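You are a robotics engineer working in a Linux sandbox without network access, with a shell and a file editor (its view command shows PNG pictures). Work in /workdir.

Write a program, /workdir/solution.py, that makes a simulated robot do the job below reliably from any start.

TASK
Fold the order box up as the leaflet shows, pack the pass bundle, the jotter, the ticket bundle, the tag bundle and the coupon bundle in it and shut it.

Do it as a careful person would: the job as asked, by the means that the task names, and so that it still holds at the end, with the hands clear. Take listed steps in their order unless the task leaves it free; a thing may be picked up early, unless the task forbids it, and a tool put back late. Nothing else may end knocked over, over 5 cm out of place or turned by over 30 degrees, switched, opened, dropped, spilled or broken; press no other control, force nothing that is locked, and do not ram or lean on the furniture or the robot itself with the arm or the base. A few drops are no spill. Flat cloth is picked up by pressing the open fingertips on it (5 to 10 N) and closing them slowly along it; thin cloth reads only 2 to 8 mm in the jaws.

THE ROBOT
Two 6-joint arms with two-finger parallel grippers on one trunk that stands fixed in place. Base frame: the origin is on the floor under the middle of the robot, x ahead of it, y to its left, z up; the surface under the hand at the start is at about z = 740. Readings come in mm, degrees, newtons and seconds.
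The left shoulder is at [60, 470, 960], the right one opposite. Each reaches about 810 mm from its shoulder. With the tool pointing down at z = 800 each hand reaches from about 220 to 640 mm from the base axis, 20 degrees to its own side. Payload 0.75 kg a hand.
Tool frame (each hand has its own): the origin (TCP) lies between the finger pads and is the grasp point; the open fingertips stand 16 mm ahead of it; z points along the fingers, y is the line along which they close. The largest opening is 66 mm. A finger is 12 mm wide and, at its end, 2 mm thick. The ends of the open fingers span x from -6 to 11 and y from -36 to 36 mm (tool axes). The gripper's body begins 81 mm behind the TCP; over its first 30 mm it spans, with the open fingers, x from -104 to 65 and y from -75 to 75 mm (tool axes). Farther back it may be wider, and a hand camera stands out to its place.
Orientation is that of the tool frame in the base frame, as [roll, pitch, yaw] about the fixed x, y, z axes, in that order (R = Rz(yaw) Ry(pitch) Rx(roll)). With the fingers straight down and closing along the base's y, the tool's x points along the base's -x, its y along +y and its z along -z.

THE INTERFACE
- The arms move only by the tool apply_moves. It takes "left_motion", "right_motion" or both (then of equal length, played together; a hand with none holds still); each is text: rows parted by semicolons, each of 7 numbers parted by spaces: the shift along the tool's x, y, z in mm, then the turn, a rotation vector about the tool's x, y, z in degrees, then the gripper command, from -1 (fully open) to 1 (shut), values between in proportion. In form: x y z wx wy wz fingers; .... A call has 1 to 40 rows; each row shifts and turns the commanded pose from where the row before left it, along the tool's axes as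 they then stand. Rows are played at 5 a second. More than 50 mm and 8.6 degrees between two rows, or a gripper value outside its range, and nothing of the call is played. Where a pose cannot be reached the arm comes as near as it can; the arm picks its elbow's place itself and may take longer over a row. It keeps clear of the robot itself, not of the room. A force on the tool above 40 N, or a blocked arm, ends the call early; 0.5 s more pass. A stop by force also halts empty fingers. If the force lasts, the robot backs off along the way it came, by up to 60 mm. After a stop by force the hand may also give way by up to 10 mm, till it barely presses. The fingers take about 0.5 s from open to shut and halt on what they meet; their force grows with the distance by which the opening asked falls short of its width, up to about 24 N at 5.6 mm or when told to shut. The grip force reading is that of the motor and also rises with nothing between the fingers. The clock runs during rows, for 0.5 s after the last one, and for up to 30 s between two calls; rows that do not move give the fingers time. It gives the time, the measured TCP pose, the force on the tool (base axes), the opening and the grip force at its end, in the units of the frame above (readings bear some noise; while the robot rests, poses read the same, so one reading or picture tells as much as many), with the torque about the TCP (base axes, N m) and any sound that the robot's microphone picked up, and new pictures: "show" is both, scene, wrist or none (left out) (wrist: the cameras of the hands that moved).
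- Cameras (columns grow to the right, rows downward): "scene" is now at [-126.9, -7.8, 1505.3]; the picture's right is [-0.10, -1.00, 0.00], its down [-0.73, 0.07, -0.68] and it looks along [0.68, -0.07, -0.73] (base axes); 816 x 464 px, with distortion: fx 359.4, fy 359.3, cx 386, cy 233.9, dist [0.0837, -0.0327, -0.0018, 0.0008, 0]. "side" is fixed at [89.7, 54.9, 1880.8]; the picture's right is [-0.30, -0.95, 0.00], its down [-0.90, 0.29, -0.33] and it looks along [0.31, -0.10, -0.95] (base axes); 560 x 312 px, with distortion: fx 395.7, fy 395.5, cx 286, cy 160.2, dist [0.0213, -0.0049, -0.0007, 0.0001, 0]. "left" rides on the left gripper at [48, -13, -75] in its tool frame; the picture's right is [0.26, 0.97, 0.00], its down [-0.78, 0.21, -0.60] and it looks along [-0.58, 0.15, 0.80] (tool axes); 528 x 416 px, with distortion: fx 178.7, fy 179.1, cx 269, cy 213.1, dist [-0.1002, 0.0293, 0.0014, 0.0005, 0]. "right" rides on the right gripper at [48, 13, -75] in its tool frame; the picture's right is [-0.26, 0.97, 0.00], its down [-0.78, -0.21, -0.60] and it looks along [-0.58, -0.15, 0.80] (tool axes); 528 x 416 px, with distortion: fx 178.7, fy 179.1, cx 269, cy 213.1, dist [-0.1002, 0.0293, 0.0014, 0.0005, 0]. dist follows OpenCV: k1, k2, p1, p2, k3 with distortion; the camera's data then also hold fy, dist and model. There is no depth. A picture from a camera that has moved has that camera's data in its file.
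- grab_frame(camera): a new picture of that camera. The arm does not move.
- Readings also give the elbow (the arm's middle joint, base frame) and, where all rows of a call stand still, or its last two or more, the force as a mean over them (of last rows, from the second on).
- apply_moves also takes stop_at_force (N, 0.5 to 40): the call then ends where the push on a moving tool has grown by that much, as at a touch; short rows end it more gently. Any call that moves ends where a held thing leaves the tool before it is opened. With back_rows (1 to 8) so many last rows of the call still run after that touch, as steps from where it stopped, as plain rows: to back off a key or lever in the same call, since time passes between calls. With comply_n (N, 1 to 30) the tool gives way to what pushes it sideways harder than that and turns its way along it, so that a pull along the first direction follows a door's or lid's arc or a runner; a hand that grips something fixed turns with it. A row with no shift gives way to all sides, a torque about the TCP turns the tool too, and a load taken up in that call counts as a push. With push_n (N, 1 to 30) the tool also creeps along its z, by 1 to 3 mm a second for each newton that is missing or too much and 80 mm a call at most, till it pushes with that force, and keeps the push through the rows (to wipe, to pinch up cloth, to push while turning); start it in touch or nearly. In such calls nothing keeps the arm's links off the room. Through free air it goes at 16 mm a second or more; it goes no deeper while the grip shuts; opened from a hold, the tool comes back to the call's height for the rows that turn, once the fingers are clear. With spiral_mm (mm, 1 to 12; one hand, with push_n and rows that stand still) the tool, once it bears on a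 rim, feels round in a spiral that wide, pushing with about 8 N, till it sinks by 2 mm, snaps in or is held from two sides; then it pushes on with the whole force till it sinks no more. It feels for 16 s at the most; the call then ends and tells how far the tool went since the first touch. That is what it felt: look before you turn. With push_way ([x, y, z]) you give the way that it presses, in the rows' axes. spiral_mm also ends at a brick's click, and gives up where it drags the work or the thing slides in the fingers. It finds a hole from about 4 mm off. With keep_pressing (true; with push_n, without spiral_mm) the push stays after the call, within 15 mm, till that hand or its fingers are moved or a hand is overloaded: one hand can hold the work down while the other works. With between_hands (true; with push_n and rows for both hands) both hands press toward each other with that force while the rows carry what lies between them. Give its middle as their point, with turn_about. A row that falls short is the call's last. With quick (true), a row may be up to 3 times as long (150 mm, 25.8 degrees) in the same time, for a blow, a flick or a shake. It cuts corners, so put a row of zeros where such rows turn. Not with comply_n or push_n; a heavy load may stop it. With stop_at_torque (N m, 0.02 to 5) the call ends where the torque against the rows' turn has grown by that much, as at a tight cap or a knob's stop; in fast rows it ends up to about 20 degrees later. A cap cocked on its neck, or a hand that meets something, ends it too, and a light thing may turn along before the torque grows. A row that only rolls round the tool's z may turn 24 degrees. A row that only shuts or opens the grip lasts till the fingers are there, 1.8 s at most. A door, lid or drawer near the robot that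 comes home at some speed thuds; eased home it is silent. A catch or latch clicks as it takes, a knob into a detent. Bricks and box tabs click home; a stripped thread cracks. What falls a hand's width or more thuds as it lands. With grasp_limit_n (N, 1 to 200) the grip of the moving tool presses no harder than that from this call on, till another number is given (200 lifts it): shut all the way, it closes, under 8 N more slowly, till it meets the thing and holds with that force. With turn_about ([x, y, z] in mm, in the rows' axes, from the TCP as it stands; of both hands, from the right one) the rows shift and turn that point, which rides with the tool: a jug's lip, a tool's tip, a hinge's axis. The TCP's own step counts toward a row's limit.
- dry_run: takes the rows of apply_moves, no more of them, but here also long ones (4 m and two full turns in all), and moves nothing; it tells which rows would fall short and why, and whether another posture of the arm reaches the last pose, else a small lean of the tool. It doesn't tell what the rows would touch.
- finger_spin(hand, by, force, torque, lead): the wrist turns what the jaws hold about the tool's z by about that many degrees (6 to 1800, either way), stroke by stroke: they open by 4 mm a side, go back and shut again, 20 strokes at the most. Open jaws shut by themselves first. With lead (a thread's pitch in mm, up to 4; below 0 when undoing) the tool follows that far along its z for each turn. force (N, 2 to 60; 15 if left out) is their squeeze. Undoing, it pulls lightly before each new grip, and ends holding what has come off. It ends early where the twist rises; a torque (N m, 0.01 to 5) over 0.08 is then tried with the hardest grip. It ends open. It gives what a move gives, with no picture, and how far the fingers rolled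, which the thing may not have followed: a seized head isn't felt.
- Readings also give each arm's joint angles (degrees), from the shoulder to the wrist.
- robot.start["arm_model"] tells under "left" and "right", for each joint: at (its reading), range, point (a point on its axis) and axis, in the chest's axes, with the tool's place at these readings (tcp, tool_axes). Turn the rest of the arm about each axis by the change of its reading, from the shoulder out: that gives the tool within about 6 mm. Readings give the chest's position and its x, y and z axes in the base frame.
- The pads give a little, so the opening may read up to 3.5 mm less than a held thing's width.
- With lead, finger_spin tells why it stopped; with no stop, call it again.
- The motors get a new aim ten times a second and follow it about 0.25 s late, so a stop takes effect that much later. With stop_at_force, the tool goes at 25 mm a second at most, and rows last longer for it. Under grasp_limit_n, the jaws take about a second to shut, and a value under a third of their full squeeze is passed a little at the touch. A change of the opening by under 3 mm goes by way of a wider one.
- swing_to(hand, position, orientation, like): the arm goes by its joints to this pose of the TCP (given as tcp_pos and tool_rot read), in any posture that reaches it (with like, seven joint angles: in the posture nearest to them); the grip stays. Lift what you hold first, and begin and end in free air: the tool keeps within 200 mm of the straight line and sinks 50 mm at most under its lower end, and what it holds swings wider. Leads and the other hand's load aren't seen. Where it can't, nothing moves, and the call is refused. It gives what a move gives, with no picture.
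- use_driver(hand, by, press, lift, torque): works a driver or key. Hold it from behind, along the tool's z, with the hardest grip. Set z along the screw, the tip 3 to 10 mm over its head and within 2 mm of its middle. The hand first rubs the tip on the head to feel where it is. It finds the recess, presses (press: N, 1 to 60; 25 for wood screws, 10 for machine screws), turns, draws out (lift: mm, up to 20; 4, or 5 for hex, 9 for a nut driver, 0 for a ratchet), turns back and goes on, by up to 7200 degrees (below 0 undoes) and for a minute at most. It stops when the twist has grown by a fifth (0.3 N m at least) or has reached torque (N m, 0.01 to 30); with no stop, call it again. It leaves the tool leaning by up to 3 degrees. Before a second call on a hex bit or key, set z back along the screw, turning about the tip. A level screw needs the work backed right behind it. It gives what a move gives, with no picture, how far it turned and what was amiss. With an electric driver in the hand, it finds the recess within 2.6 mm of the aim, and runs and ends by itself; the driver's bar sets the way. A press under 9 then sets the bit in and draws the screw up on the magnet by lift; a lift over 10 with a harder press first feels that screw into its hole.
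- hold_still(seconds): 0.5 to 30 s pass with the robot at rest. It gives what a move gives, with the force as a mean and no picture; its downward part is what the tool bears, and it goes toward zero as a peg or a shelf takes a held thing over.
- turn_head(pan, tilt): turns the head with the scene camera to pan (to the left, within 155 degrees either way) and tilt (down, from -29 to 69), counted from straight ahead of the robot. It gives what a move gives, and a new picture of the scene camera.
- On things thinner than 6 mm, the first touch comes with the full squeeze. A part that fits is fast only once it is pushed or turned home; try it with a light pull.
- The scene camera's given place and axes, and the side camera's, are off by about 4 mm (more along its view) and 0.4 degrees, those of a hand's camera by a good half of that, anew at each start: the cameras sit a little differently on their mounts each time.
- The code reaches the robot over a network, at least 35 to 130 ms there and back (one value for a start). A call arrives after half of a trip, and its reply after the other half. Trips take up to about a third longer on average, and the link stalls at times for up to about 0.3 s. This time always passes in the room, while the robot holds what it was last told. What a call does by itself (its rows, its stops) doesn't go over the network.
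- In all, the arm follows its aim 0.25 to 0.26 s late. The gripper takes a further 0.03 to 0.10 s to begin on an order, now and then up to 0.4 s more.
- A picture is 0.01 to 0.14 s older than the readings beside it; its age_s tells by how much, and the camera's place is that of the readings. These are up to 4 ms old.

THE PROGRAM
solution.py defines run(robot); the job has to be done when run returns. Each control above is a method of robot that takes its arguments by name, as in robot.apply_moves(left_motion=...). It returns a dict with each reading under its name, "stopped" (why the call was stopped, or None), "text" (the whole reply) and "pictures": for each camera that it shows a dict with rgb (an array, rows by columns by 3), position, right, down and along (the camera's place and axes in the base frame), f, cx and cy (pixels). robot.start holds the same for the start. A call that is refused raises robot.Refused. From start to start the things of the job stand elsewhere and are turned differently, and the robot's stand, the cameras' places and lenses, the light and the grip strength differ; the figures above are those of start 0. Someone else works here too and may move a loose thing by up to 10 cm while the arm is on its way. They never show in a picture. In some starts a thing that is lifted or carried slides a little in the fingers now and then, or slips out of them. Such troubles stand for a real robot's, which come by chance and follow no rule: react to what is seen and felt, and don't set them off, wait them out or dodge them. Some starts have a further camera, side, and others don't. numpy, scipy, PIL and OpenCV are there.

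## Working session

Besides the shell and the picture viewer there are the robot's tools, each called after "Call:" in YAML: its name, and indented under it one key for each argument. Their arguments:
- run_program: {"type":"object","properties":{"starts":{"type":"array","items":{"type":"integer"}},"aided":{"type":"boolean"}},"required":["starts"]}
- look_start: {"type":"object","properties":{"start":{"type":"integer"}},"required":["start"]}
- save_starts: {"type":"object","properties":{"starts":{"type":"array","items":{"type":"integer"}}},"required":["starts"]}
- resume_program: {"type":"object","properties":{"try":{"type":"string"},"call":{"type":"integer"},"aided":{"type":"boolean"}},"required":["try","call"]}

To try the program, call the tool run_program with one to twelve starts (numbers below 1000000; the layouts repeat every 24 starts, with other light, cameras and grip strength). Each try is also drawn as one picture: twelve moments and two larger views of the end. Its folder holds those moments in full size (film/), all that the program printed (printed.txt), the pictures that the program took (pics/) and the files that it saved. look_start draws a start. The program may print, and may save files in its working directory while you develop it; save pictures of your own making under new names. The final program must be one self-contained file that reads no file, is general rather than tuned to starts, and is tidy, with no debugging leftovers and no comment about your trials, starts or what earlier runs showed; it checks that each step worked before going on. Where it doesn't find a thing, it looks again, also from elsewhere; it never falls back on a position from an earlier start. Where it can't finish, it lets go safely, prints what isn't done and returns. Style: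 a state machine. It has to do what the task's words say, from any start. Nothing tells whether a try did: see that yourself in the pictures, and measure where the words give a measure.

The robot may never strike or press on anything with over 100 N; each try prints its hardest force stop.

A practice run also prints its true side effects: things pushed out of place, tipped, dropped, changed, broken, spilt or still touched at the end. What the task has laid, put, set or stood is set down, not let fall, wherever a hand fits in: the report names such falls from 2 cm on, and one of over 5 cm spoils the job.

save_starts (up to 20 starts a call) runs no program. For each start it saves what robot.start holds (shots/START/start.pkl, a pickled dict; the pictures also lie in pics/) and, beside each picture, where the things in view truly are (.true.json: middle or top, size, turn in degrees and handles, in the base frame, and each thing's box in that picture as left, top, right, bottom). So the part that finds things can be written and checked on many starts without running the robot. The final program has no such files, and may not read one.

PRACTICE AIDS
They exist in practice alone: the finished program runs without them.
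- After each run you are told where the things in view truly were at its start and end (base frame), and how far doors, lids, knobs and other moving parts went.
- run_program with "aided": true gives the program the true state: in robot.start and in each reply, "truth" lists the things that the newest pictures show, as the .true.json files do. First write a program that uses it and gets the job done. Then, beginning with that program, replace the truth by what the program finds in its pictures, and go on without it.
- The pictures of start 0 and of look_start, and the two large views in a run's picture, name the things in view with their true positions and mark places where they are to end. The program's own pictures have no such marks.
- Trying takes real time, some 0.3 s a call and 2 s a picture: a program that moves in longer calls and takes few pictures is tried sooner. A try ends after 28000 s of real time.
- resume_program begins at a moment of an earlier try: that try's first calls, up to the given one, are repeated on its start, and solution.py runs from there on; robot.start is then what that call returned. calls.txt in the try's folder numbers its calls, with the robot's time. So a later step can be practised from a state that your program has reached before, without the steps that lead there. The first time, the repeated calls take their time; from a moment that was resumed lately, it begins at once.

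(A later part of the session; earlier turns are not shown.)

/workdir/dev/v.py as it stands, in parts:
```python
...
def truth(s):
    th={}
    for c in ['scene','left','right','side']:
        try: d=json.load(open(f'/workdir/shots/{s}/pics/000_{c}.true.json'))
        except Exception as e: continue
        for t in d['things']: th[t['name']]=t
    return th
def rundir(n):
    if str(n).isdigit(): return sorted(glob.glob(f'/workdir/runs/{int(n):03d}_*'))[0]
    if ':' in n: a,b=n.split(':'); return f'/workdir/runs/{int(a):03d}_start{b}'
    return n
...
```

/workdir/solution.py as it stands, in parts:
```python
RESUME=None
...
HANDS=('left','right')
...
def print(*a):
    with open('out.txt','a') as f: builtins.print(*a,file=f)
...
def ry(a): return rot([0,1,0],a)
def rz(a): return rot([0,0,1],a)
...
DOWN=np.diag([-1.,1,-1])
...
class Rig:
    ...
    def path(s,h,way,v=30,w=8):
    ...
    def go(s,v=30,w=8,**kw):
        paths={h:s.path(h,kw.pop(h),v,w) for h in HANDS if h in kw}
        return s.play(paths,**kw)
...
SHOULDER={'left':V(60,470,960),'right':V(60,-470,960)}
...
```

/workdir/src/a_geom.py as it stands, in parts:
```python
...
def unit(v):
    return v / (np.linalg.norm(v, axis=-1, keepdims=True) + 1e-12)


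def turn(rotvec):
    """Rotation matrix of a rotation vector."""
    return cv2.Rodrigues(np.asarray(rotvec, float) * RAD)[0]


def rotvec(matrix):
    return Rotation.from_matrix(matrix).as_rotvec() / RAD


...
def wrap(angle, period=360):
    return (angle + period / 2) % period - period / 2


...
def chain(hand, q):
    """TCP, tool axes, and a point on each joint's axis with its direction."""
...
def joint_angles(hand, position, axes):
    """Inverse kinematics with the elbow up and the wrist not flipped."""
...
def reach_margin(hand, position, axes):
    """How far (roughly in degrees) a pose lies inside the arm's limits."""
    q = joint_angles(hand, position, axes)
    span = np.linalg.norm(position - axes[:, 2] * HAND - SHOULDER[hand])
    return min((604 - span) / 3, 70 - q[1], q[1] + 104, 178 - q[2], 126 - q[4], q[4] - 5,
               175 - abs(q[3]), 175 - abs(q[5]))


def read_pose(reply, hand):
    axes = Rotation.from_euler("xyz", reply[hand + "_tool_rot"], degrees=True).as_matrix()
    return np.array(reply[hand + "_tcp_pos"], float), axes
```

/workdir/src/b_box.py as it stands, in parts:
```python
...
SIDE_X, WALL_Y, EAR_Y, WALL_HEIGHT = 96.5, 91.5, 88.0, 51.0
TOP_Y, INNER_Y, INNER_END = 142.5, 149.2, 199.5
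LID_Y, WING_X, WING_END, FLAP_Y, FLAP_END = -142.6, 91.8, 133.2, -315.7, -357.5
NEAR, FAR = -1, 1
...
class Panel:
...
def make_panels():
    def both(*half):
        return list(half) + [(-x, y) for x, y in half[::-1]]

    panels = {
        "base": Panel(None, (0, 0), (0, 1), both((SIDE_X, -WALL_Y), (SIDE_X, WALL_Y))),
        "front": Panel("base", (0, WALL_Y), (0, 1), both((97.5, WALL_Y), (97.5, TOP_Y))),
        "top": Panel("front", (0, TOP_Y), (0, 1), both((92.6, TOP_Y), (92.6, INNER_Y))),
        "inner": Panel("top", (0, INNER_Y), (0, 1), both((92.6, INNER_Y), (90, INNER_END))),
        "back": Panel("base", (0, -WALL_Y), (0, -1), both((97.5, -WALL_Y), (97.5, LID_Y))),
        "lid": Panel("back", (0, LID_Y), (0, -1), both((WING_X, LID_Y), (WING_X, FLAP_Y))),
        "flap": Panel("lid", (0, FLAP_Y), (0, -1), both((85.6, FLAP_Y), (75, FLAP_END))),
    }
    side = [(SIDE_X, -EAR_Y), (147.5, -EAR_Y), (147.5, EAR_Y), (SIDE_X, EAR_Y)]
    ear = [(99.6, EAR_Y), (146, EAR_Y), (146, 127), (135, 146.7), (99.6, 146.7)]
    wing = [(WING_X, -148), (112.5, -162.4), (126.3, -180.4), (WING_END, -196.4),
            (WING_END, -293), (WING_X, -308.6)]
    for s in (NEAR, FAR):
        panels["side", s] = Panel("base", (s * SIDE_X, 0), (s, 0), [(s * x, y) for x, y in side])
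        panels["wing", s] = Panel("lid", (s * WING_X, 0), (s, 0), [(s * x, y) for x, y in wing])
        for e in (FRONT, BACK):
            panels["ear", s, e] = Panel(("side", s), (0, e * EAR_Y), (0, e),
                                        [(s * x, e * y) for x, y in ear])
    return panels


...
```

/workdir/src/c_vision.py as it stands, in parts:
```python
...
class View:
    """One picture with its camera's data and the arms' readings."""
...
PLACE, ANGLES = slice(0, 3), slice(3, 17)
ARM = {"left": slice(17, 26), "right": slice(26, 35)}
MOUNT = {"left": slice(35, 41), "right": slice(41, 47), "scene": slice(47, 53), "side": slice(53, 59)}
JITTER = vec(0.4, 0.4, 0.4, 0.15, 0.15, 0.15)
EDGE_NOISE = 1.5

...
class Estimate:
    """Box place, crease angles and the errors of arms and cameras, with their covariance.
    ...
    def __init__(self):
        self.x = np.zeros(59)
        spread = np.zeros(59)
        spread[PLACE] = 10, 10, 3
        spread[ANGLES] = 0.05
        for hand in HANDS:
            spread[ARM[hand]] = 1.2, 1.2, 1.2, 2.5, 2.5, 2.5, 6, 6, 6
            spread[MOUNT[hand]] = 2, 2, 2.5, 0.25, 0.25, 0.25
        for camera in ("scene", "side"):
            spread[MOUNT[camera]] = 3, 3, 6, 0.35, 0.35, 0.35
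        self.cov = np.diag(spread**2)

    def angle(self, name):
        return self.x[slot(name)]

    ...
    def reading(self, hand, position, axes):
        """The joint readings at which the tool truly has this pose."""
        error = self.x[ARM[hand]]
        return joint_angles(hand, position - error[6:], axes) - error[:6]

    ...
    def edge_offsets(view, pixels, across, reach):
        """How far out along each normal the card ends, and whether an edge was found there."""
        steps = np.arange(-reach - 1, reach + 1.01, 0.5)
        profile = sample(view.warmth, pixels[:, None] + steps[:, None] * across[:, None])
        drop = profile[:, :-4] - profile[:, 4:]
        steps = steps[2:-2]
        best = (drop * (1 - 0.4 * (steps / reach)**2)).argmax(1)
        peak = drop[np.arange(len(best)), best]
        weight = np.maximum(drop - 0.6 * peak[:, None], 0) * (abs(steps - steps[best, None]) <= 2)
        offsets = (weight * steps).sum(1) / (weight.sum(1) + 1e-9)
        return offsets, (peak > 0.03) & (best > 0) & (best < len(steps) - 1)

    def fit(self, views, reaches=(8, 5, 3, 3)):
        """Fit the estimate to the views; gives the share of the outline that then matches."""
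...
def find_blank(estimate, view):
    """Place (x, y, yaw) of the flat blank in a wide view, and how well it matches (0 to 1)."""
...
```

```bash
cd /workdir/dev; python3 - <<'E'
p='/workdir/src/b_box.py'; s=open(p).read()
s=s.replace("142.5, 149.2, 199.5","142.5, 149.2, 198.4").replace("91.8, 133.2, -315.7, -357.5","91.8, 135.2, -315.7, -359.0")
s=s.replace("both((92.6, TOP_Y), (92.6, INNER_Y))","both((93.5, TOP_Y), (93.5, INNER_Y))").replace("both((92.6, INNER_Y), (90, INNER_END))","both((93.6, INNER_Y), (91.1, INNER_END))")
s=s.replace("both((85.6, FLAP_Y), (75, FLAP_END))","both((87.2, FLAP_Y), (76.2, FLAP_END))").replace("147.5","147.6")
s=s.replace("[(99.6, EAR_Y), (146, EAR_Y), (146, 127), (135, 146.7), (99.6, 146.7)]","[(99.6, EAR_Y), (145.7, EAR_Y), (145.7, 128.5), (135, 147.6), (99.6, 147.6)]")
s=s.replace("""[(WING_X, -148), (112.5, -162.4), (126.3, -180.4), (WING_END, -196.4),
            (WING_END, -293), (WING_X, -308.6)]""","""[(WING_X, -145), (113.8, -161.2), (127.3, -179.7), (WING_END, -197),
            (WING_END, -293.4), (WING_X, -309.7)]""")
open(p,'w').write(s)
p='/workdir/src/c_vision.py'; s=open(p).read()
s=s.replace("JITTER = vec(0.4, 0.4, 0.4, 0.15, 0.15, 0.15)\nEDGE_NOISE = 1.5","JITTER = vec(0.15, 0.15, 0.15, 0.06, 0.06, 0.06)\nEDGE_NOISE, EDGE_BIAS = 0.8, 0.5")
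s=s.replace("(weight.sum(1) + 1e-9)\n","(weight.sum(1) + 1e-9) + EDGE_BIAS\n")
s=s.replace("1.2, 1.2, 1.2, 2.5, 2.5, 2.5, 6, 6, 6","1.2, 0.6, 0.6, 2.5, 2.5, 2.5, 4, 2.5, 2.5").replace("2, 2, 2.5, 0.25, 0.25, 0.25","1.5, 1.5, 2.5, 0.2, 0.2, 0.2")
open(p,'w').write(s)
E
python3 t2.py; python3 t3.py
```

```text
2 left match [99 99 95 95 92 95 89 85 91 92 76 78 93 96] mean 0.89 n 120 jump [5.6 1.9 0.3 0.2 0.5 0.4 0.2 0.2 0.3 0.3]
   arm [ 1.  -0.3  0.2 -1.9 -1.2  1.  -3.5  0.4 -1. ] mount [ 0.3  0.5 -3.9  0.   0.   0. ] tcp rms vs final after 4/8: [0.5 0.6 1.2] [0.4 0.3 1.3]
2 right match [98 93 92 93 98 93 92 92 90 96 95 96 96 93] mean 0.95 n 102 jump [5.8 0.9 0.6 0.1 0.6 1.2 1.  0.2 0.3 0.2]
   arm [-0.6 -0.2  0.4  1.5  2.1 -3.3  6.2 -0.7 -0.6] mount [ 1.2  1.2 -3.8 -0.1 -0.1 -0.1] tcp rms vs final after 4/8: [0.4 0.5 2.4] [0.2 0.1 0.7]
   box err [-2.5 -0.  -0.2]
23 left match [100  90  89  88  87  88  96  92  89  80  94  92  90  94] mean 0.91 n 97 jump [16.9  1.7  1.2  0.2  3.3  0.5  0.3  0.1  0.1  0.1]
   arm [ 0.4 -0.   0.5 -0.3  2.3  0.4  3.1  2.7  1.2] mount [ 1.7 -0.9 -0.7  0.1  0.1  0.1] tcp rms vs final after 4/8: [0.8 0.6 1.2] [0.1 0.2 0.5]
23 right match [97 95 93 92 97 94 94 95 98 97 95 95 94 95] mean 0.95 n 115 jump [15.3  1.4  3.   0.2  1.   0.5  0.1  0.1  0.1  0.2]
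   arm [ 1.7 -0.2  0.2 -3.3 -2.   1.2 -3.5  2.3 -0.1] mount [-0.8 -2.3 -2.8  0.   0.1  0.1] tcp rms vs final after 4/8: [0.4 0.4 0.3] [0.3 0.2 0.1]
   box err [-3.4  3.1  0.6]
7 left match [ 90  95  89  91  90  91  91  90  99  85  93  93  91 100] mean 0.91 n 119 jump [6.3 2.4 0.6 0.2 1.1 0.8 0.1 0.1 0.4 0.5]
   arm [-0.6  0.2 -0.2  2.6 -1.6  1.1 -2.8 -0.6 -0. ] mount [ 0.5  1.3 -3.4  0.   0.1  0.1] tcp rms vs final after 4/8: [0.4 0.9 2.7] [0.4 0.3 0.8]
7 right match [ 99  91  97  96  97  98  73  68  90 100  96  94  97  93] mean 0.93 n 108 jump [5.7 1.4 0.3 0.3 0.5 0.2 1.3 0.1 0.7 0.6]
   arm [-0.9 -0.7  0.1  2.8  1.9 -4.6  4.3 -0.5 -4. ] mount [ 0.1 -2.  -1.1 -0.2 -0.1 -0.1] tcp rms vs final after 4/8: [0.6 0.3 0.8] [1.1 0.3 2.1]
   box err [ 1.3  0.6 -0.4]
2 mad 0.19 jitter [0.3 0.3 0.3 0.2 0.2 0.1] bias px -0.06 [ 0.3  0.3 -3.8  0.   0.   0. ] [ 1.2  1.2 -3.6 -0.1 -0.1 -0.1] [-0.1 -0.3  0.1 -1.9 -1.2  1.  -1.1  1.  -0.7] [-1.1 -0.2  0.3  1.5  2.1 -3.3  1.  -0.8 -0.1]
23 mad 0.20 jitter [0.3 0.3 0.3 0.2 0.2 0.2] bias px -0.02 [ 1.7 -0.9 -0.8  0.1  0.2  0.1] [-0.8 -2.4 -2.7  0.   0.1  0.1] [ 0.8 -0.1  0.5 -0.3  2.3  0.4  2.  -0.4  1.3] [ 1.9 -0.2  0.2 -3.3 -2.   1.2 -2.   0.4 -0.2]
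7 mad 0.23 jitter [0.3 0.4 0.3 0.3 0.2 0.2] bias px -0.17 [ 0.5  1.3 -3.2  0.1  0.1  0.1] [ 0.1 -2.  -0.8 -0.1 -0.1 -0.1] [-1.3  0.1 -0.2  2.5 -1.6  1.1 -1.7  0.2 -0.6] [-1.1 -0.7  0.1  2.8  1.8 -4.6  1.6 -0.2 -2.9]
('front', 0, 142) 164 [1.  1.1 1. ]
('inner', 92, 174) 1713 [0.2 0.2 0.2]
('inner', 0, 198) 3406 [-0.2  0.   0. ]
('lid', 0, -316) 248 [1.4 1.4 1.2]
('flap', 82, -337) 1253 [0.1 0.  0.3]
('flap', 0, -359) 2048 [0.4 0.3 0.1]
('side', 122, -88) 103 [1.6 2.  2.1]
('side', 148, 0) 5810 [0.1 0.2 0.3]
('ear', 146, 108) 1178 [0.2 0.2 0.2]
('ear', 140, 138) 609 [0.3 0.3 0.3]
('ear', 117, 148) 1077 [0.2 0.3 0.4]
('ear', 146, -108) 1224 [0.1 0.2 0.4]
('ear', 140, -138) 607 [0.  0.2 0.3]
('wing', 131, -188) 596 [-0.3 -0.3  0.1]
('wing', 135, -245) 2906 [ 0.1 -0.   0.4]
('wing', 114, -302) 1247 [0.2 0.3 0.2]
('ear', 117, -148) 708 [-0.  -0.1 -0.2]
('lid', 92, -229) 357 [1.3 1.2 1.7]
('wing', 121, -170) 530 [-0.2 -0.2  0.3]
('side', 122, 88) 118 [1.  1.2 1. ]
('wing', 103, -153) 268 [0.4 0.2 0.8]
```

```bash
cd /workdir/src; sed -i 's/2.5, 2.5, 2.5, 4, 2.5, 2.5/2.5, 2.5, 2.5, 1.5, 1.5, 1.2/' c_vision.py; cat > d_arm.py <<'E'
# ------------------------------------------------------------------ moving

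STIFFNESS = vec(1.0, 5.0, 3.5, 1.4, 1.8, 1.0)        # N m per degree
SAG = vec(0, 0.14, 0.14, 0.45, 0.45, 0)              # degrees per N m of weight
FRICTION = vec(0.14, 0.22, 0.12, 0.13, 0.13, 0.1)    # degrees of lag
LOAD_FRICTION = vec(0.08, 0.08, 0.08, 0.08, 0.08, 0)  # further degrees per N m


class Trouble(Exception):
    """A step did not work out."""


class Pose:
    """A true tool pose, with the opening and the force that the fingertips are to exert."""

    def __init__(self, position, axes, gap, force=(0, 0, 0)):
        self.position = np.array(position, float)
        self.axes = axes
        self.gap = gap
        self.force = np.array(force, float)

    def but(self, shift=(0, 0, 0), gap=None, force=None):
        return Pose(self.position + shift, self.axes, self.gap if gap is None else gap,
                    self.force if force is None else force)

    def toward(self, other, t):
        axes = self.axes @ turn(rotvec(self.axes.T @ other.axes) * t)
        mix = lambda a, b: a + (b - a) * t
        return Pose(mix(self.position, other.position), axes, mix(self.gap, other.gap),
                    mix(self.force, other.force))

    def tip(self, finger=0):
        return self.position + self.axes @ tip_offset(self.gap, finger)


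def tip_offset(gap, finger):
    """The end of a finger's pad (finger: -1, 1, or 0 for the middle) in the tool frame."""
    return vec(3, finger * gap / 2, FINGER_TIP)


def at_tip(point, axes, gap, finger=0, force=(0, 0, 0)):
    return Pose(point - axes @ tip_offset(gap, finger), axes, gap, force)


def weight_torques(hand, q):
    position, tool, points, axes = chain(hand, q)
    masses = [(1, 0.8, points[1] * 0.35 + points[2] * 0.65), (2, 0.32, points[2] * 0.65 + points[3] * 0.35),
              (3, 0.41, points[2] * 0.17 + points[3] * 0.83), (4, 0.115, points[3] + tool[:, 2] * 45),
              (5, 0.6, position + tool @ vec(-8, 0, -100))]
    torques = np.zeros(6)
    for link, mass, centre in masses:
        torques[:link + 1] += (np.cross(centre - points, -0.00981 * mass * UP) * axes).sum(1)[:link + 1]
    return torques


class Arm:
    """Turns wanted true poses into rows, making up for sag, friction and give."""

    def __init__(self, hand, estimate):
        self.hand = hand
        self.estimate = estimate
        self.goal = self.command = self.strain = None
        self.drag = np.zeros(6)

    def aim(self, pose):
        """The pose to command so that the tool comes to the wanted one."""
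        q = self.estimate.reading(self.hand, pose.position, pose.axes)
        position, tool, points, axes = chain(self.hand, q)
        levers = position + tool[:, 2] * FINGER_TIP - points
        push = (np.cross(levers, pose.force) * axes).sum(1) / 1000
        weight = weight_torques(self.hand, q)
        strain = q + push / STIFFNESS
        if self.strain is not None:
            self.drag = np.clip(self.drag + (strain - self.strain) / 0.15, -1, 1)
        self.strain = strain
        lag = self.drag * (FRICTION + LOAD_FRICTION * abs(push - weight))
        return chain(self.hand, strain - SAG * weight + lag)[:2]

    def rows(self, pose):
        """One row to the pose, or more where one would be too long."""
        position, axes = self.aim(pose)
        start = Pose(*self.command, 0)
        count = 1 + int(max(np.linalg.norm(position - start.position) / 49,
                            np.linalg.norm(rotvec(start.axes.T @ axes)) / 8.4))
        grip = np.clip(1 - 2 * pose.gap / WIDEST, -1, 1)
        rows = []
        for k in range(1, count + 1):
            step = start.toward(Pose(position, axes, 0), k / count)
            before, frame = self.command
            rows.append(np.r_[(step.position - before) @ frame, rotvec(frame.T @ step.axes), grip])
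            self.command = step.position, step.axes
        self.goal = pose
        return rows

    def route(self, poses, speed, spin):
        """The poses with steps filled in between them."""
        route, before = [], self.goal
        for pose in poses:
            count = 1 + int(max(np.linalg.norm(pose.position - before.position) / speed,
                                np.linalg.norm(rotvec(before.axes.T @ pose.axes)) / spin,
                                np.linalg.norm(pose.force - before.force) / 6) - 1e-6)
            route += [before.toward(pose, k / count) for k in range(1, count + 1)]
            before = pose
        return route


class Rig:
    """The robot with its two arms, its cameras and what they have shown."""

    def __init__(self, robot):
        self.robot = robot
        self.reply = robot.start
        self.estimate = Estimate()
        self.arms = {hand: Arm(hand, self.estimate) for hand in HANDS}
        self.heard = ""

    def note(self, reply):
        self.reply = reply
        self.heard += reply["text"]
        return reply

    def now(self, hand):
        """The tool's true pose, from the newest reading."""
        joints = joint_angles(hand, *read_pose(self.reply, hand))
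        return Pose(*self.estimate.arm(hand, joints)[:2], self.reply[hand + "_finger_gap"])

    def goal(self, hand):
        return self.arms[hand].goal

    def swing(self, hand, pose):
        """Go to a pose in free air by the joints, which also tells where the command stands."""
        arm = self.arms[hand]
        arm.strain, arm.drag = None, np.zeros(6)
        position, axes = arm.command = arm.aim(pose)
        like = np.insert(joint_angles(hand, position, axes), 2, 0)
        if hand == "left":
            like *= (-1, 1, 1, 1, -1, 1, -1)
        orientation = Rotation.from_matrix(axes).as_euler("xyz", degrees=True)
        self.note(self.robot.swing_to(hand=hand, position=position.tolist(),
                                      orientation=orientation.tolist(), like=like.tolist()))
        arm.goal = pose.but(gap=self.reply[hand + "_finger_gap"])

    def move(self, ways, speed=30, spin=6, wait=0, **options):
        """Take each hand through its list of poses."""
        routes = {hand: self.arms[hand].route(poses, speed, spin) for hand, poses in ways.items()}
        for hand, route in routes.items():
            if min(reach_margin(hand, *chain(hand, self.estimate.reading(hand, p.position, p.axes))[:2])
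                   for p in route) < 0.5:
                raise Trouble("a pose is out of the %s hand's reach" % hand)
        rows = {hand: [row for pose in route for row in self.arms[hand].rows(pose)]
                for hand, route in routes.items()}
        length = max(map(len, rows.values())) + wait
        for own in rows.values():
            own += [np.r_[np.zeros(6), own[-1][6]]] * (length - len(own))
        for first in range(0, length, 40):
            motions = {hand + "_motion": ";".join(" ".join("%.4f" % v for v in row) for row in own[first:first + 40])
                       for hand, own in rows.items()}
            if self.note(self.robot.apply_moves(**motions, **options))["stopped"]:
                raise Trouble("a move was stopped: %s" % self.reply["stopped"])

    def view(self, camera):
        reply = self.robot.grab_frame(camera=camera)
        return View(camera, reply["pictures"][camera], self.reply)


E
cat > ../dev/harness.py <<'E'
import builtins, pickle, base64, traceback
np.set_printoptions(precision=1,suppress=True,linewidth=200)
def say(*a):
    with open('out.txt','a') as f: builtins.print(*a,file=f)
class Logged:
    def __init__(s,robot): s.r=robot; s.start=robot.start; s.Refused=robot.Refused; s.n=0; s.rig=None; s.last=robot.start; s.truth={}
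    def __getattr__(s,name):
        fn=getattr(s.r,name)
        def call(**kw):
            r=fn(**kw); s.n+=1
            if 'left_tcp_pos' in r: s.last=r
            d={k:v for k,v in {**s.last,**r}.items() if k!='pictures'}; d['n']=s.n; d['cams']={}; d['call']=name
            for c,p in (r.get('pictures') or {}).items():
                cv2.imwrite('c%03d_%s.png'%(s.n,c),p['rgb'][...,::-1]); d['cams'][c]={k:v for k,v in p.items() if k!='rgb'}
            g=s.rig; d['x']=g.estimate.x.copy()
            if d['cams']: d['cov']=g.estimate.cov.astype(np.float32)
            d['goal']={h:a.goal and vars(a.goal) for h,a in g.arms.items()}; d['cmd']={h:a.command for h,a in g.arms.items()}
            with open('log.pkl','ab') as f: pickle.dump(d,f)
            extra=[l[:200] for l in r['text'].split('\n') if not l.startswith(('t:','left_','right_','chest','head','left joints','right joints'))]
            if name!='grab_frame':
              for h in HANDS:
                if h+'_motion' in kw or kw.get('hand')==h:
                    p,R,_=g.estimate.arm(h,joint_angles(h,*read_pose(r,h))); go=g.arms[h].goal; B=rz(g.estimate.x[2]); o=vec(*g.estimate.x[:2],TABLE)
                    if go: say(s.n,'t%.0f'%r['t'],h[0],'tip',(p+R@tip_offset(0,0)-o)@B,'err',(p-go.position)@B,'%.1f'%np.linalg.norm(rotvec(R@go.axes.T)),'F',np.array(r[h+'_wrist_force'])@B,'gap',r[h+'_finger_gap'],r[h+'_grip_force'],r['stopped'] or '',extra or '')
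            if r.get('pictures') and 'truth' in r:
                t=r['truth']; th={x['name']:x for x in (t['things'] if isinstance(t,dict) else t)}; s.truth.update(th); b=th.get('order box')
                say('   TRUTH',s.n,list(d['cams']),b and (b['centre'],wrap(b['yaw']+180),b['tilt']),{n[10:].replace('right','near').replace('left','far'):x['now'] for n,x in th.items() if 'now' in x and abs(x['now'])>0.5})
            return r
        return call
def mark(g,name,memo=None):
    st=dict(n=g.robot.n,name=name,x=g.estimate.x,cov=g.estimate.cov,memo=memo,reply={k:v for k,v in g.reply.items() if k!='pictures'},arms={h:dict(goal=a.goal and vars(a.goal),command=a.command,strain=a.strain,drag=a.drag) for h,a in g.arms.items()})
    with open('marks.pkl','ab') as f: pickle.dump(st,f)
    say('== MARK',name,'call',g.robot.n,'place',g.estimate.x[:3],{str(n):round(g.estimate.angle(n)) for n in NAMES[1:] if abs(g.estimate.angle(n))>1})
def restore(g):
    st=pickle.loads(base64.b64decode(RESUME)); g.robot.n=st['n']; g.estimate.x=st['x']; g.estimate.cov=st['cov']; g.reply=g.robot.last=st['reply']
    for h,a in st['arms'].items():
        vars(g.arms[h]).update(a); g.arms[h].goal=a['goal'] and Pose(**a['goal'])
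    return st
def run(robot):
    L=Logged(robot); g=Rig(L); L.rig=g
    st=restore(g) if RESUME else None
    try: experiment(g,st)
    except Exception: say(traceback.format_exc()[-900:])
E
cat > ../dev/b.py <<'E'
#!/usr/bin/env python3
"b.py EXP.py [run markname]"
import sys,glob,os,base64; sys.path.insert(0,'/workdir/dev')
from v import *
res=None
if len(sys.argv)>2:
    d=rundir(sys.argv[2]); ms=[]
    with open(d+'/marks.pkl','rb') as f:
        while True:
            try: ms.append(pickle.load(f))
            except EOFError: break
    m=[m for m in ms if m['name']==sys.argv[3] or str(m['n'])==sys.argv[3]][-1]; res=base64.b64encode(pickle.dumps(m)).decode(); print('resume',os.path.basename(d),m['n'])
src=''.join(open(f).read() for f in sorted(glob.glob('/workdir/src/[a-y]_*.py')))+'RESUME=%r\n'%(res,)+open('/workdir/dev/harness.py').read()+open('/workdir/dev/'+sys.argv[1]).read()
compile(src,'solution.py','exec')
open('/workdir/solution.py','w').write(src)
E
cat > e_steps.py <<'E'
# ------------------------------------------------------------ common moves

SIDE_OF = {"left": 1, "right": -1}


def pointing(closing, lean=(0, 0, 0)):
    """Tool axes with y along the closing line, pointing down, then turned by the lean."""
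    y = unit(np.array(closing, float))
    return turn(lean) @ np.array([np.cross(y, -UP), y, -UP]).T


def rest_pose(hand):
    return Pose((330, SIDE_OF[hand] * 430, 1020), DOWN, WIDEST)


def box_axes(rig):
    return rz(rig.estimate.x[2])


def box_point(rig, x, y, z):
    return vec(*rig.estimate.x[:2], TABLE) + box_axes(rig) @ vec(x, y, z)


def looking(hand, target, distance, tilt, heading, roll=0):
    """A pose from which the hand's camera sees the target just beside the fingers."""
    axes = rz(heading) @ ry(-tilt) @ DOWN @ rz(roll)
    sight = axes @ unit(vec(-0.2, 0.08 * SIDE_OF[hand], 1))
    eye = target - sight * distance
    return Pose(eye - axes @ vec(48, -13 * SIDE_OF[hand], -75), axes, WIDEST)


def calibrate(rig):
    estimate = rig.estimate
    for hand in HANDS:
        rig.swing(hand, rest_pose(hand))
    view = rig.view("scene")
    estimate.x[PLACE], match = find_blank(estimate, view)
    say("blank", estimate.x[PLACE], match, estimate.fit([view]))
    views = [view]
    for hand in HANDS:
        s = SIDE_OF[hand]
        middle = box_point(rig, 0, 0, 0)
        for k, (x, y, distance, tilt, swivel, roll) in enumerate((
                (0, 90, 330, 10, 0, 0), (-40, 120, 230, 5, 0, 70), (40, 120, 230, 5, 0, -70),
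                (0, 110, 230, 35, 30, 0), (-60, 60, 230, 30, -35, 0))):
            target = box_point(rig, x, y if s > 0 else -y - 60, 0)
            d = target - SHOULDER[hand]
            pose = looking(hand, target, distance, tilt, np.arctan2(d[1], d[0]) / RAD + swivel, roll)
            rig.move({hand: [pose]}, wait=1)
            views.append(rig.view(hand))
            match = estimate.fit(views[-1:], (24, 16, 10, 5, 3, 3) if k < 2 else (12, 8, 5, 3, 3))
            say("  fit %.2f" % match, len(estimate.misses[0]), estimate.x[ARM[hand]], estimate.x[MOUNT[hand]][:3])
        rig.move({hand: [rest_pose(hand)]})


E
cat > ../dev/e3.py <<'E'
def experiment(g,st):
    calibrate(g); mark(g,'cal')
    # stiffness: press and push sideways
    h='left'; R=pointing((0,1,0)); p=box_point(g,0,260,0); p[0]=250
    p=vec(300,-10,740); 
    p=box_point(g,0,0,3); R=rz(-50)@ry(-15)@DOWN
    P=lambda z,F=(0,0,0):at_tip(p+UP*z,R,0,0,F)
    g.move({h:[P(100),P(20)]}); 
    for z in (8,4,2,0,-2,-4): g.move({h:[P(z)]},speed=3)
    for f in (5,10,20,28): g.move({h:[P(0,(0,0,-f))]},wait=2)
    d=rz(-50)
    for F in ((0,5,-28),(0,0,-28),(0,-5,-28),(0,0,-28),(5,0,-28),(0,0,-28),(-5,0,-28),(0,0,-28),(0,0,-15),(0,0,-5),(0,0,0)): say(F,d@F); g.move({h:[P(0,d@F)]},wait=2)
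    for z in (2,5,10,50): g.move({h:[P(z)]},speed=5)
E
cd ../dev; python3 b.py e3.py
```

```text
(no output)
```

Call:
run_program:
  starts: [2]
  aided: true

```text
start 2: the program ran to its end; ended at 80 s after 51 calls; force stops 0; side effects: none; picture: runs/014_start2/film.png
truly, at the start (base frame, mm): order box middle [411.0, 80.0, 741.0], turned -172.0 degrees; pass bundle middle [373.0, 376.0, 748.0], turned -28.0 degrees; order box inside top [411.0, 78.0, 743.0], turned -172.0 degrees; jotter middle [561.0, 384.0, 748.0], turned 42.0 degrees; ticket bundle middle [626.0, -300.0, 748.0], turned -62.0 degrees; tag bundle middle [332.0, -444.0, 748.0], turned 96.0 degrees; coupon bundle middle [509.0, -386.0, 748.0], turned -136.0 degrees; order box right lid wing middle [332.0, -166.0, 741.0], turned to 0.0 degrees (shut 90.0, open 0.0); order box right front ear middle [274.0, 180.0, 741.0], turned to -0.0 degrees (shut 90.0, open 0.0); order box right back ear middle [306.0, -52.0, 741.0], turned to 0.0 degrees (shut 90.0, open 0.0); order box right side middle [289.0, 63.0, 741.0], turned to 0.0 degrees (shut 90.0, open 0.0); order box front wall middle [394.0, 196.0, 741.0], turned to -0.0 degrees (shut 90.0, open 0.0); order box lid middle [442.0, -147.0, 741.0], turned to 0.0 degrees (shut 90.0, open 0.0); order box wall top middle [390.0, 225.0, 741.0], turned to -0.0 degrees (shut 90.0, open 0.0); order box back wall middle [427.0, -36.0, 741.0], turned to -0.0 degrees (shut 90.0, open 0.0); order box inner wall middle [387.0, 253.0, 741.0], turned to -0.0 degrees (shut 90.0, open 0.0)
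truly, at the end (base frame, mm): order box middle [411.0, 80.0, 741.0], turned -172.0 degrees; pass bundle middle [373.0, 376.0, 748.0], turned -28.0 degrees; order box inside top [411.0, 78.0, 743.0], turned -172.0 degrees; jotter middle [561.0, 384.0, 748.0], turned 42.0 degrees; ticket bundle middle [626.0, -300.0, 748.0], turned -62.0 degrees; tag bundle middle [332.0, -444.0, 748.0], turned 96.0 degrees; coupon bundle middle [509.0, -386.0, 748.0], turned -136.0 degrees; order box front wall middle [395.0, 196.0, 742.0], turned to 0.0 degrees (shut 90.0, open 0.0); order box back wall middle [427.0, -36.0, 742.0], turned to 0.0 degrees (shut 90.0, open 0.0); order box right side middle [290.0, 63.0, 742.0], turned to 0.0 degrees (shut 90.0, open 0.0); order box left side middle [532.0, 96.0, 742.0], turned to 0.0 degrees (shut 90.0, open 0.0); order box wall top middle [391.0, 224.0, 742.0], turned to -0.0 degrees (shut 90.0, open 0.0); order box right front ear middle [274.0, 179.0, 742.0], turned to 0.0 degrees (shut 90.0, open 0.0); order box left front ear middle [516.0, 213.0, 742.0], turned to 0.0 degrees (shut 90.0, open 0.0); order box right back ear middle [306.0, -53.0, 742.0], turned to 0.1 degrees (shut 90.0, open 0.0); order box left back ear middle [548.0, -19.0, 742.0], turned to 0.1 degrees (shut 90.0, open 0.0)
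truly, parts that move: order box right lid wing turns from 90 (shut) to 0 (open) degrees: 0 at the start, 0 to 0 on the way, 0 at the end; order box right front ear turns from 90 (shut) to 0 (open) degrees: -0 at the start, -0 to -0 on the way, 0 at the end; order box right back ear turns from 90 (shut) to 0 (open) degrees: 0 at the start, 0 to 0.1 on the way, 0.1 at the end; order box right side turns from 90 (shut) to 0 (open) degrees: 0 at the start, 0 to 0 on the way, 0 at the end; order box front wall turns from 90 (shut) to 0 (open) degrees: -0 at the start, -0 to -0 on the way, 0 at the end; order box lid turns from 90 (shut) to 0 (open) degrees: 0 at the start, 0 to 0 on the way, 0 at the end; order box wall top turns from 90 (shut) to 0 (open) degrees: -0 at the start, -0 to -0 on the way, -0 at the end; order box back wall turns from 90 (shut) to 0 (open) degrees: -0 at the start, -0 to 0.1 on the way, 0 at the end
```

```bash
cd /workdir; grep -v TRUTH runs/014_start2/out.txt | cut -c1-200
```

```text
blank [415.  85.   8.] 0.9054685679995341 1.0
4 t7 l tip [-49.  128.1 223.5] err [-0.9  0.7 -1.2] 0.3 F [-3.1  4.2 -0.5] gap 65.9 0.0  
  fit 0.91 199 [ 0.3 -0.5  0.1 -1.7 -0.7  0.1 -0.4  0.5  0. ] [ 0.3 -0.4 -1.4]
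6 t10 l tip [-51.4 131.9 131.9] err [ 0.2  0.2 -1. ] 0.2 F [ 1.2 -0.6  2.1] gap 65.9 0.0  
  fit 0.93 195 [ 0.5 -0.4  0.1 -2.  -0.8  0.5 -0.5  0.5  0. ] [ 0.  -0.7 -1.8]
8 t16 l tip [ 33.4 124.2 133.2] err [-0.4  0.6 -0.5] 0.5 F [-5.   4.  -0.1] gap 65.9 0.0  
  fit 0.88 95 [ 0.4 -0.1  0.1 -1.9 -1.2  0.4 -0.5  0.6  0.5] [ 0.4 -0.1 -2.9]
10 t19 l tip [-74.3 127.8 110.8] err [ 0.2 -1.4  1.2] 0.2 F [ 1.7 -4.9 -2.5] gap 65.9 0.1  
  fit 0.76 131 [ 0.6 -0.1  0.  -1.9 -1.3  0.7 -0.7  0.5  0.7] [ 0.3 -0.2 -3.2]
12 t23 l tip [-62.9 128.  115.4] err [-1.5  0.9 -0.5] 0.4 F [-4.   2.9  0.7] gap 65.9 0.1  
  fit 0.99 176 [ 0.6 -0.2  0.1 -1.9 -1.2  0.7 -0.7  0.4  0.5] [ 0.4 -0.5 -2.8]
14 t27 l tip [-38.8 357.2 265.8] err [-1.2 -1.7  1.8] 0.2 F [-3.9  1.2 -2.3] gap 65.9 0.0  
15 t30 r tip [ -54.1 -177.9  222.7] err [ 0.2 -0.7 -2. ] 0.3 F [-4.5 -4.2 -2.3] gap 65.9 0.0  
  fit 0.97 205 [-1.3 -0.1 -0.3  1.3  2.5 -4.   0.7  0.1  0.3] [-0.3  0.8  0.4]
17 t33 r tip [ -46.3 -183.1  133. ] err [ 0.1  0.  -0.7] 0.3 F [1.2 0.1 1.9] gap 65.9 0.1  
  fit 0.97 117 [-1.3 -0.1 -0.3  1.3  2.7 -3.9  0.9  0.3  0.3] [ 0.2  0.2 -0.7]
19 t39 r tip [  24.9 -186.9  132.2] err [-0.6  0.9 -0.7] 0.1 F [-4.5 -4.1 -0.5] gap 65.9 0.0  
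  fit 0.98 140 [-1.4 -0.  -0.3  1.4  2.5 -4.   0.9  0.1  0.2] [ 0.4 -0.  -1.3]
21 t41 r tip [ -33.7 -239.4  108.8] err [ 0.3 -0.3 -0.9] 0.4 F [ 4.2  2.6 -1.8] gap 65.9 0.0  
  fit 0.96 158 [-1.2 -0.1  0.2  1.4  2.1 -3.7  1.2 -0.3  0.3] [ 0.4  0.6 -3. ]
23 t44 r tip [-127.7 -128.2  114.7] err [-1.2  0.1 -1.2] 0.3 F [-1.3 -3.9  1. ] gap 65.9 0.0  
  fit 0.96 187 [-1.2 -0.2  0.3  1.5  2.1 -3.6  1.3 -0.6  0.1] [ 0.6  0.6 -3. ]
25 t48 r tip [-147.2 -491.7  262.2] err [ 0.5 -0.1 -1.8] 0.2 F [-3.3  0.  -1.5] gap 65.9 0.1  
== MARK cal call 25 place [409.7  76.6   7.5] {}
26 t52 l tip [-1.  -0.7 24.4] err [-1.1 -0.7  1.4] 0.2 F [-0.4 -1.5  1.6] gap 0.0 25.3  
27 t53 l tip [-2.7  0.5 10.2] err [-2.6  0.5 -0.8] 0.3 F [-1.1  1.   1.3] gap 0.0 25.6  
28 t54 l tip [-2.   0.1  7.3] err [-2.   0.1  0.3] 0.1 F [-0.3 -0.3  2.5] gap 0.0 25.8  
29 t55 l tip [-1.9 -0.2  5.5] err [-1.8 -0.2  0.5] 0.1 F [ 1.2 -0.6  2.6] gap 0.0 25.4  
30 t56 l tip [-1.7 -0.4  5.2] err [-1.6 -0.4  2.2] 0.1 F [-0.7  0.5  5.4] gap 0.0 25.3  
31 t56 l tip [-1.6 -0.5  5.1] err [-1.6 -0.5  4.1] 0.1 F [-2.2  3.1  8.5] gap 0.0 25.8  
32 t57 l tip [-1.3 -0.7  4.8] err [-1.4 -0.6  5.8] 0.2 F [-4.2  5.4 11.4] gap 0.0 25.4  
33 t58 l tip [-1.4 -0.7  4.8] err [-1.3 -0.7  1.8] 0.2 F [-0.6  1.6 10.7] gap 0.0 25.4  
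34 t60 l tip [-1.3 -0.6  4.8] err [-1.3 -0.5  1.8] 0.2 F [ 3.1 -3.6 14.4] gap 0.0 25.8  
35 t61 l tip [-1.2 -0.5  4.8] err [-1.2 -0.4  1.8] 0.3 F [ 4.5 -6.3 23.4] gap 0.0 25.6  
36 t62 l tip [-1.  -0.5  4.7] err [-1.1 -0.3  1.7] 0.4 F [ 5.9 -6.8 35.8] gap 0.0 26.0  
(0, 5, -28) [  3.8   3.2 -28. ]
37 t64 l tip [-1.1 -0.6  4.8] err [-1.1 -0.4  1.8] 0.4 F [ -0.8 -11.9  31.8] gap 0.0 25.2  
(0, 0, -28) [  0.   0. -28.]
38 t65 l tip [-1.2 -0.3  4.8] err [-1.2 -0.2  1.8] 0.3 F [ 5.  -5.7 30. ] gap 0.0 25.9  
(0, -5, -28) [ -3.8  -3.2 -28. ]
39 t66 l tip [-1.  -0.3  4.7] err [-1.  -0.2  1.7] 0.4 F [12.2 -4.7 36.1] gap 0.0 25.9  
(0, 0, -28) [  0.   0. -28.]
40 t67 l tip [-1.1 -0.3  4.8] err [-1.2 -0.2  1.8] 0.4 F [ 4.5 -6.6 31. ] gap 0.0 26.0  
(5, 0, -28) [  3.2  -3.8 -28. ]
41 t68 l tip [-1.3 -0.5  4.8] err [-1.3 -0.4  1.8] 0.4 F [-0.4  1.3 20.2] gap 0.0 25.6  
(0, 0, -28) [  0.   0. -28.]
42 t69 l tip [-1.2 -0.3  4.8] err [-1.3 -0.2  1.8] 0.3 F [  6.7 -10.2  30.5] gap 0.0 25.9  
(-5, 0, -28) [ -3.2   3.8 -28. ]
43 t71 l tip [-1.2 -0.2  4.8] err [-1.3 -0.1  1.8] 0.3 F [ 10.7 -16.1  33.4] gap 0.0 25.9  
(0, 0, -28) [  0.   0. -28.]
44 t72 l tip [-1.4 -0.3  4.8] err [-1.5 -0.2  1.8] 0.3 F [ 0.9 -2.8 20.6] gap 0.0 25.4  
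(0, 0, -15) [  0.   0. -15.]
45 t73 l tip [-1.7 -0.2  4.8] err [-1.7 -0.2  1.8] 0.3 F [ 0.  -1.2 11.5] gap 0.0 25.9  
(0, 0, -5) [ 0.  0. -5.]
46 t75 l tip [-1.7 -0.3  4.9] err [-1.7 -0.3  1.9] 0.4 F [-2.8  3.1  1.6] gap 0.0 25.6  
(0, 0, 0) [0. 0. 0.]
47 t76 l tip [-0.2 -1.4  6. ] err [-0.2 -1.3  3. ] 0.6 F [ 0.3 -0.8 -2. ] gap 0.0 25.5  
48 t77 l tip [ 0.1 -1.5  6.3] err [-0.  -1.4  1.3] 0.6 F [ 1.5 -1.5 -2.9] gap 0.0 25.7  
49 t78 l tip [-0.4  0.2  7.9] err [-0.4  0.2 -0.1] 0.2 F [ 1.3 -0.8 -3.4] gap 0.0 26.1  
50 t78 l tip [ 0.4 -0.4 12.9] err [ 0.3 -0.4 -0.1] 0.2 F [ 1.  -0.7 -5.2] gap 0.0 25.6  
51 t80 l tip [-0.7  1.  53.3] err [-0.7  1.   0.3] 0.3 F [-0.6  0.4 -3.3] gap 0.0 25.7  
```

```bash
cd /workdir/dev; cat > e4.py <<'E'
def experiment(g,st):
    h='left'; s=FAR; B=box_axes(g); out=B@vec(s,0,0); Y=40
    H=box_point(g,s*SIDE_X,Y,3); ax=np.cross(out,UP)
    def P(phi,gap,d,z=0,F=0):
        return at_tip(H-out*d+UP*z,pointing(out,ax*phi+out*PITCH),gap,-1,(0,0,-F))
    PITCH=0
    say('margin',[reach_margin(h,p.position,p.axes) for p in (P(-3,64,6),P(45,55,6))],joint_angles(h,P(0,64,6).position,P(0,64,6).axes))
    g.move({h:[P(-2.5,63,6,120),P(-2.5,63,6,15)]})
    g.move({h:[P(-2.5,63,6,0),P(-2.5,63,6,0,15)]},speed=4); g.view(h)
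    g.move({h:[P(-2.5,58,6,0,15),P(-2.5,54.5,6,0,15)]},wait=2); g.view(h)
    for phi in (5,15,25,35,45):
        g.move({h:[P(phi,54.5-phi*0.04,6,0,15)]},spin=3); g.view(h)
    g.view('scene')
    mark(g,'lifted')
    g.move({h:[P(45,64,6,0,15),P(3,64,6,0,15)]}); g.view(h)
    for phi,gap in ((8,42),(12,32),(12,20),(8,10),(0,0)):
        g.move({h:[P(phi,gap,6 if gap>15 else 2,0,12 if gap>15 else 3)]},spin=3,wait=1); g.view(h)
    for phi in (0,15,30,45):
        g.move({h:[P(0,0,1.5,3),P(phi,0,1.5,3)]},wait=1); g.view(h)
        g.move({h:[P(phi,40,20,6),P(0,66,40,6)]},wait=2); g.view(h)
    g.robot.hold_still(seconds=20); g.view(h); g.view('scene')
E
python3 b.py e4.py 14 cal
```

```text
resume 014_start2 25
```

Call:
resume_program:
  try: "runs/014_start2"
  call: 25
  aided: true

```text
start 2: the program ran to its end; ended at 108 s after 47 calls; force stops 0; side effects: none; picture: runs/015_start2/film.png
truly, at the start (base frame, mm): order box middle [411.0, 80.0, 741.0], turned -172.0 degrees; pass bundle middle [373.0, 376.0, 748.0], turned -28.0 degrees; order box inside top [411.0, 78.0, 743.0], turned -172.0 degrees; jotter middle [561.0, 384.0, 748.0], turned 42.0 degrees; ticket bundle middle [626.0, -300.0, 748.0], turned -62.0 degrees; tag bundle middle [332.0, -444.0, 748.0], turned 96.0 degrees; coupon bundle middle [509.0, -386.0, 748.0], turned -136.0 degrees; order box right lid wing middle [332.0, -166.0, 741.0], turned to 0.0 degrees (shut 90.0, open 0.0); order box right front ear middle [274.0, 180.0, 741.0], turned to -0.0 degrees (shut 90.0, open 0.0); order box right back ear middle [306.0, -52.0, 741.0], turned to 0.0 degrees (shut 90.0, open 0.0); order box right side middle [289.0, 63.0, 741.0], turned to 0.0 degrees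 (shut 90.0, open 0.0); order box front wall middle [394.0, 196.0, 741.0], turned to -0.0 degrees (shut 90.0, open 0.0); order box lid middle [442.0, -147.0, 741.0], turned to 0.0 degrees (shut 90.0, open 0.0); order box wall top middle [390.0, 225.0, 741.0], turned to -0.0 degrees (shut 90.0, open 0.0); order box back wall middle [427.0, -36.0, 741.0], turned to -0.0 degrees (shut 90.0, open 0.0); order box inner wall middle [387.0, 253.0, 741.0], turned to -0.0 degrees (shut 90.0, open 0.0)
truly, at the end (base frame, mm): order box middle [390.0, 77.0, 741.0], turned -169.0 degrees; pass bundle middle [373.0, 376.0, 748.0], turned -28.0 degrees; order box inside top [391.0, 75.0, 743.0], turned -169.0 degrees; jotter middle [561.0, 384.0, 748.0], turned 42.0 degrees; ticket bundle middle [626.0, -300.0, 748.0], turned -62.0 degrees; tag bundle middle [332.0, -444.0, 748.0], turned 96.0 degrees; coupon bundle middle [509.0, -386.0, 748.0], turned -136.0 degrees; order box left side middle [510.0, 100.0, 743.0], turned to 3.7 degrees (shut 90.0, open 0.0); order box left front ear middle [488.0, 215.0, 743.0], turned to 0.0 degrees (shut 90.0, open 0.0); order box front wall middle [368.0, 192.0, 742.0], turned to 0.2 degrees (shut 90.0, open 0.0); order box left back ear middle [532.0, -15.0, 743.0], turned to 0.1 degrees (shut 90.0, open 0.0); order box wall top middle [363.0, 220.0, 742.0], turned to 0.0 degrees (shut 90.0, open 0.0); order box inner wall middle [357.0, 248.0, 742.0], turned to 0.0 degrees (shut 90.0, open 0.0); order box back wall middle [413.0, -38.0, 741.0], turned to -0.0 degrees (shut 90.0, open 0.0); order box right side middle [270.0, 54.0, 741.0], turned to -0.0 degrees (shut 90.0, open 0.0); order box right front ear middle [248.0, 169.0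, 742.0], turned to 0.0 degrees (shut 90.0, open 0.0)
truly, parts that move: order box right lid wing turns from 90 (shut) to 0 (open) degrees: 0 at the start, 0 to 0 on the way, 0 at the end; order box right front ear turns from 90 (shut) to 0 (open) degrees: -0 at the start, -0 to -0 on the way, 0 at the end; order box right back ear turns from 90 (shut) to 0 (open) degrees: 0 at the start, 0 to 0 on the way, 0 at the end; order box right side turns from 90 (shut) to 0 (open) degrees: 0 at the start, 0 to 0 on the way, -0 at the end; order box front wall turns from 90 (shut) to 0 (open) degrees: -0 at the start, -0 to 0.2 on the way, 0.2 at the end; order box lid turns from 90 (shut) to 0 (open) degrees: 0 at the start, 0 to 0 on the way, 0 at the end; order box wall top turns from 90 (shut) to 0 (open) degrees: -0 at the start, -0 to -0 on the way, 0 at the end; order box back wall turns from 90 (shut) to 0 (open) degrees: -0 at the start, -0 to 0.1 on the way, -0 at the end
```

```bash
cd /workdir; head -24 runs/015_start2/out.txt | cut -c1-200; python3 dev/m.py 15 28l 30l 32l 34l 38l 41s
```

```text
margin [np.float64(5.654096628839923), np.float64(23.918413064617212)] [-36.2  61.4  46.5   0.   72.1  46.4]
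26 t52 l tip [120.2  39.1  17.7] err [-1.8 -0.8  1.1] 0.1 F [ 1.7 -2.5  0.7] gap 63.0 0.0  
27 t54 l tip [120.4  39.6   2.2] err [-1.6 -0.3  0.6] 0.1 F [ 3.  -2.3 13.4] gap 63.0 0.2  
   TRUTH 28 ['left'] ([411.0, 80.0, 741.0], 8.0, 0) {}
29 t55 l tip [118.8  39.8   2.5] err [ 1.  -0.1  0.7] 0.5 F [10.5 -9.7 10.6] gap 56.5 7.4  
   TRUTH 30 ['left'] ([411.0, 80.0, 741.0], 8.0, 0) {}
31 t57 l tip [118.1  40.4   6.2] err [0.6 0.5 0.9] 0.4 F [ 7.8 -7.5 12.3] gap 56.3 6.0  
   TRUTH 32 ['left'] ([411.0, 81.0, 741.0], 8.0, 0) {'far side': 8.5}
33 t58 l tip [117.   40.5  11.3] err [0.5 0.5 1.4] 0.5 F [ 7.4 -6.7 11.6] gap 55.6 4.3  
   TRUTH 34 ['left'] ([411.0, 81.0, 741.0], 8.0, 0) {'far side': 19.6}
35 t60 l tip [114.   40.4  15.3] err [-0.7  0.4  1. ] 0.5 F [ 3.9 -4.6 13.7] gap 53.3 0.2  
   TRUTH 36 ['left'] ([411.0, 81.0, 741.0], 8.0, 0) {'far side': 4.1}
37 t62 l tip [111.8  40.7  19.5] err [-0.4  0.7  1.3] 0.3 F [ 1.8 -1.9 12.1] gap 52.7 0.0  
   TRUTH 38 ['left'] ([411.0, 81.0, 741.0], 8.0, 0) {'far side': 4.1}
39 t63 l tip [109.1  40.8  23.8] err [0.  0.8 2.2] 0.5 F [ 3.2 -3.1 14.5] gap 53.8 0.1  
   TRUTH 40 ['left'] ([411.0, 81.0, 741.0], 8.0, 0) {'far side': 4.1}
   TRUTH 41 ['scene'] ([411.0, 81.0, 741.0], 8.0, 0) {'far side': 4.1}
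== MARK lifted call 41 place [409.7  76.6   7.5] {}
42 t65 l tip [121.4  40.2   5.3] err [-1.   0.2  0.6] 0.2 F [-2.9  4.1 16.5] gap 63.6 0.1  
   TRUTH 43 ['left'] ([411.0, 81.0, 741.0], 8.0, 0) {'far side': 4.1}
44 t67 l tip [113.3  40.    6.8] err [2.  0.1 0.9] 0.6 F [ 9.4 -7.5  8.6] gap 41.2 0.0  
   TRUTH 45 ['left'] ([413.0, 81.0, 741.0], 8.0, 0) {'far side': 4.0}
46 t68 l tip [108.9  40.6   7.2] err [2.8 0.7 0.9] 0.5 F [ 8.8 -7.6  7.9] gap 31.5 0.0  
   TRUTH 47 ['left'] ([414.0, 81.0, 741.0], 8.0, 0) {'far side': 4.0}
```

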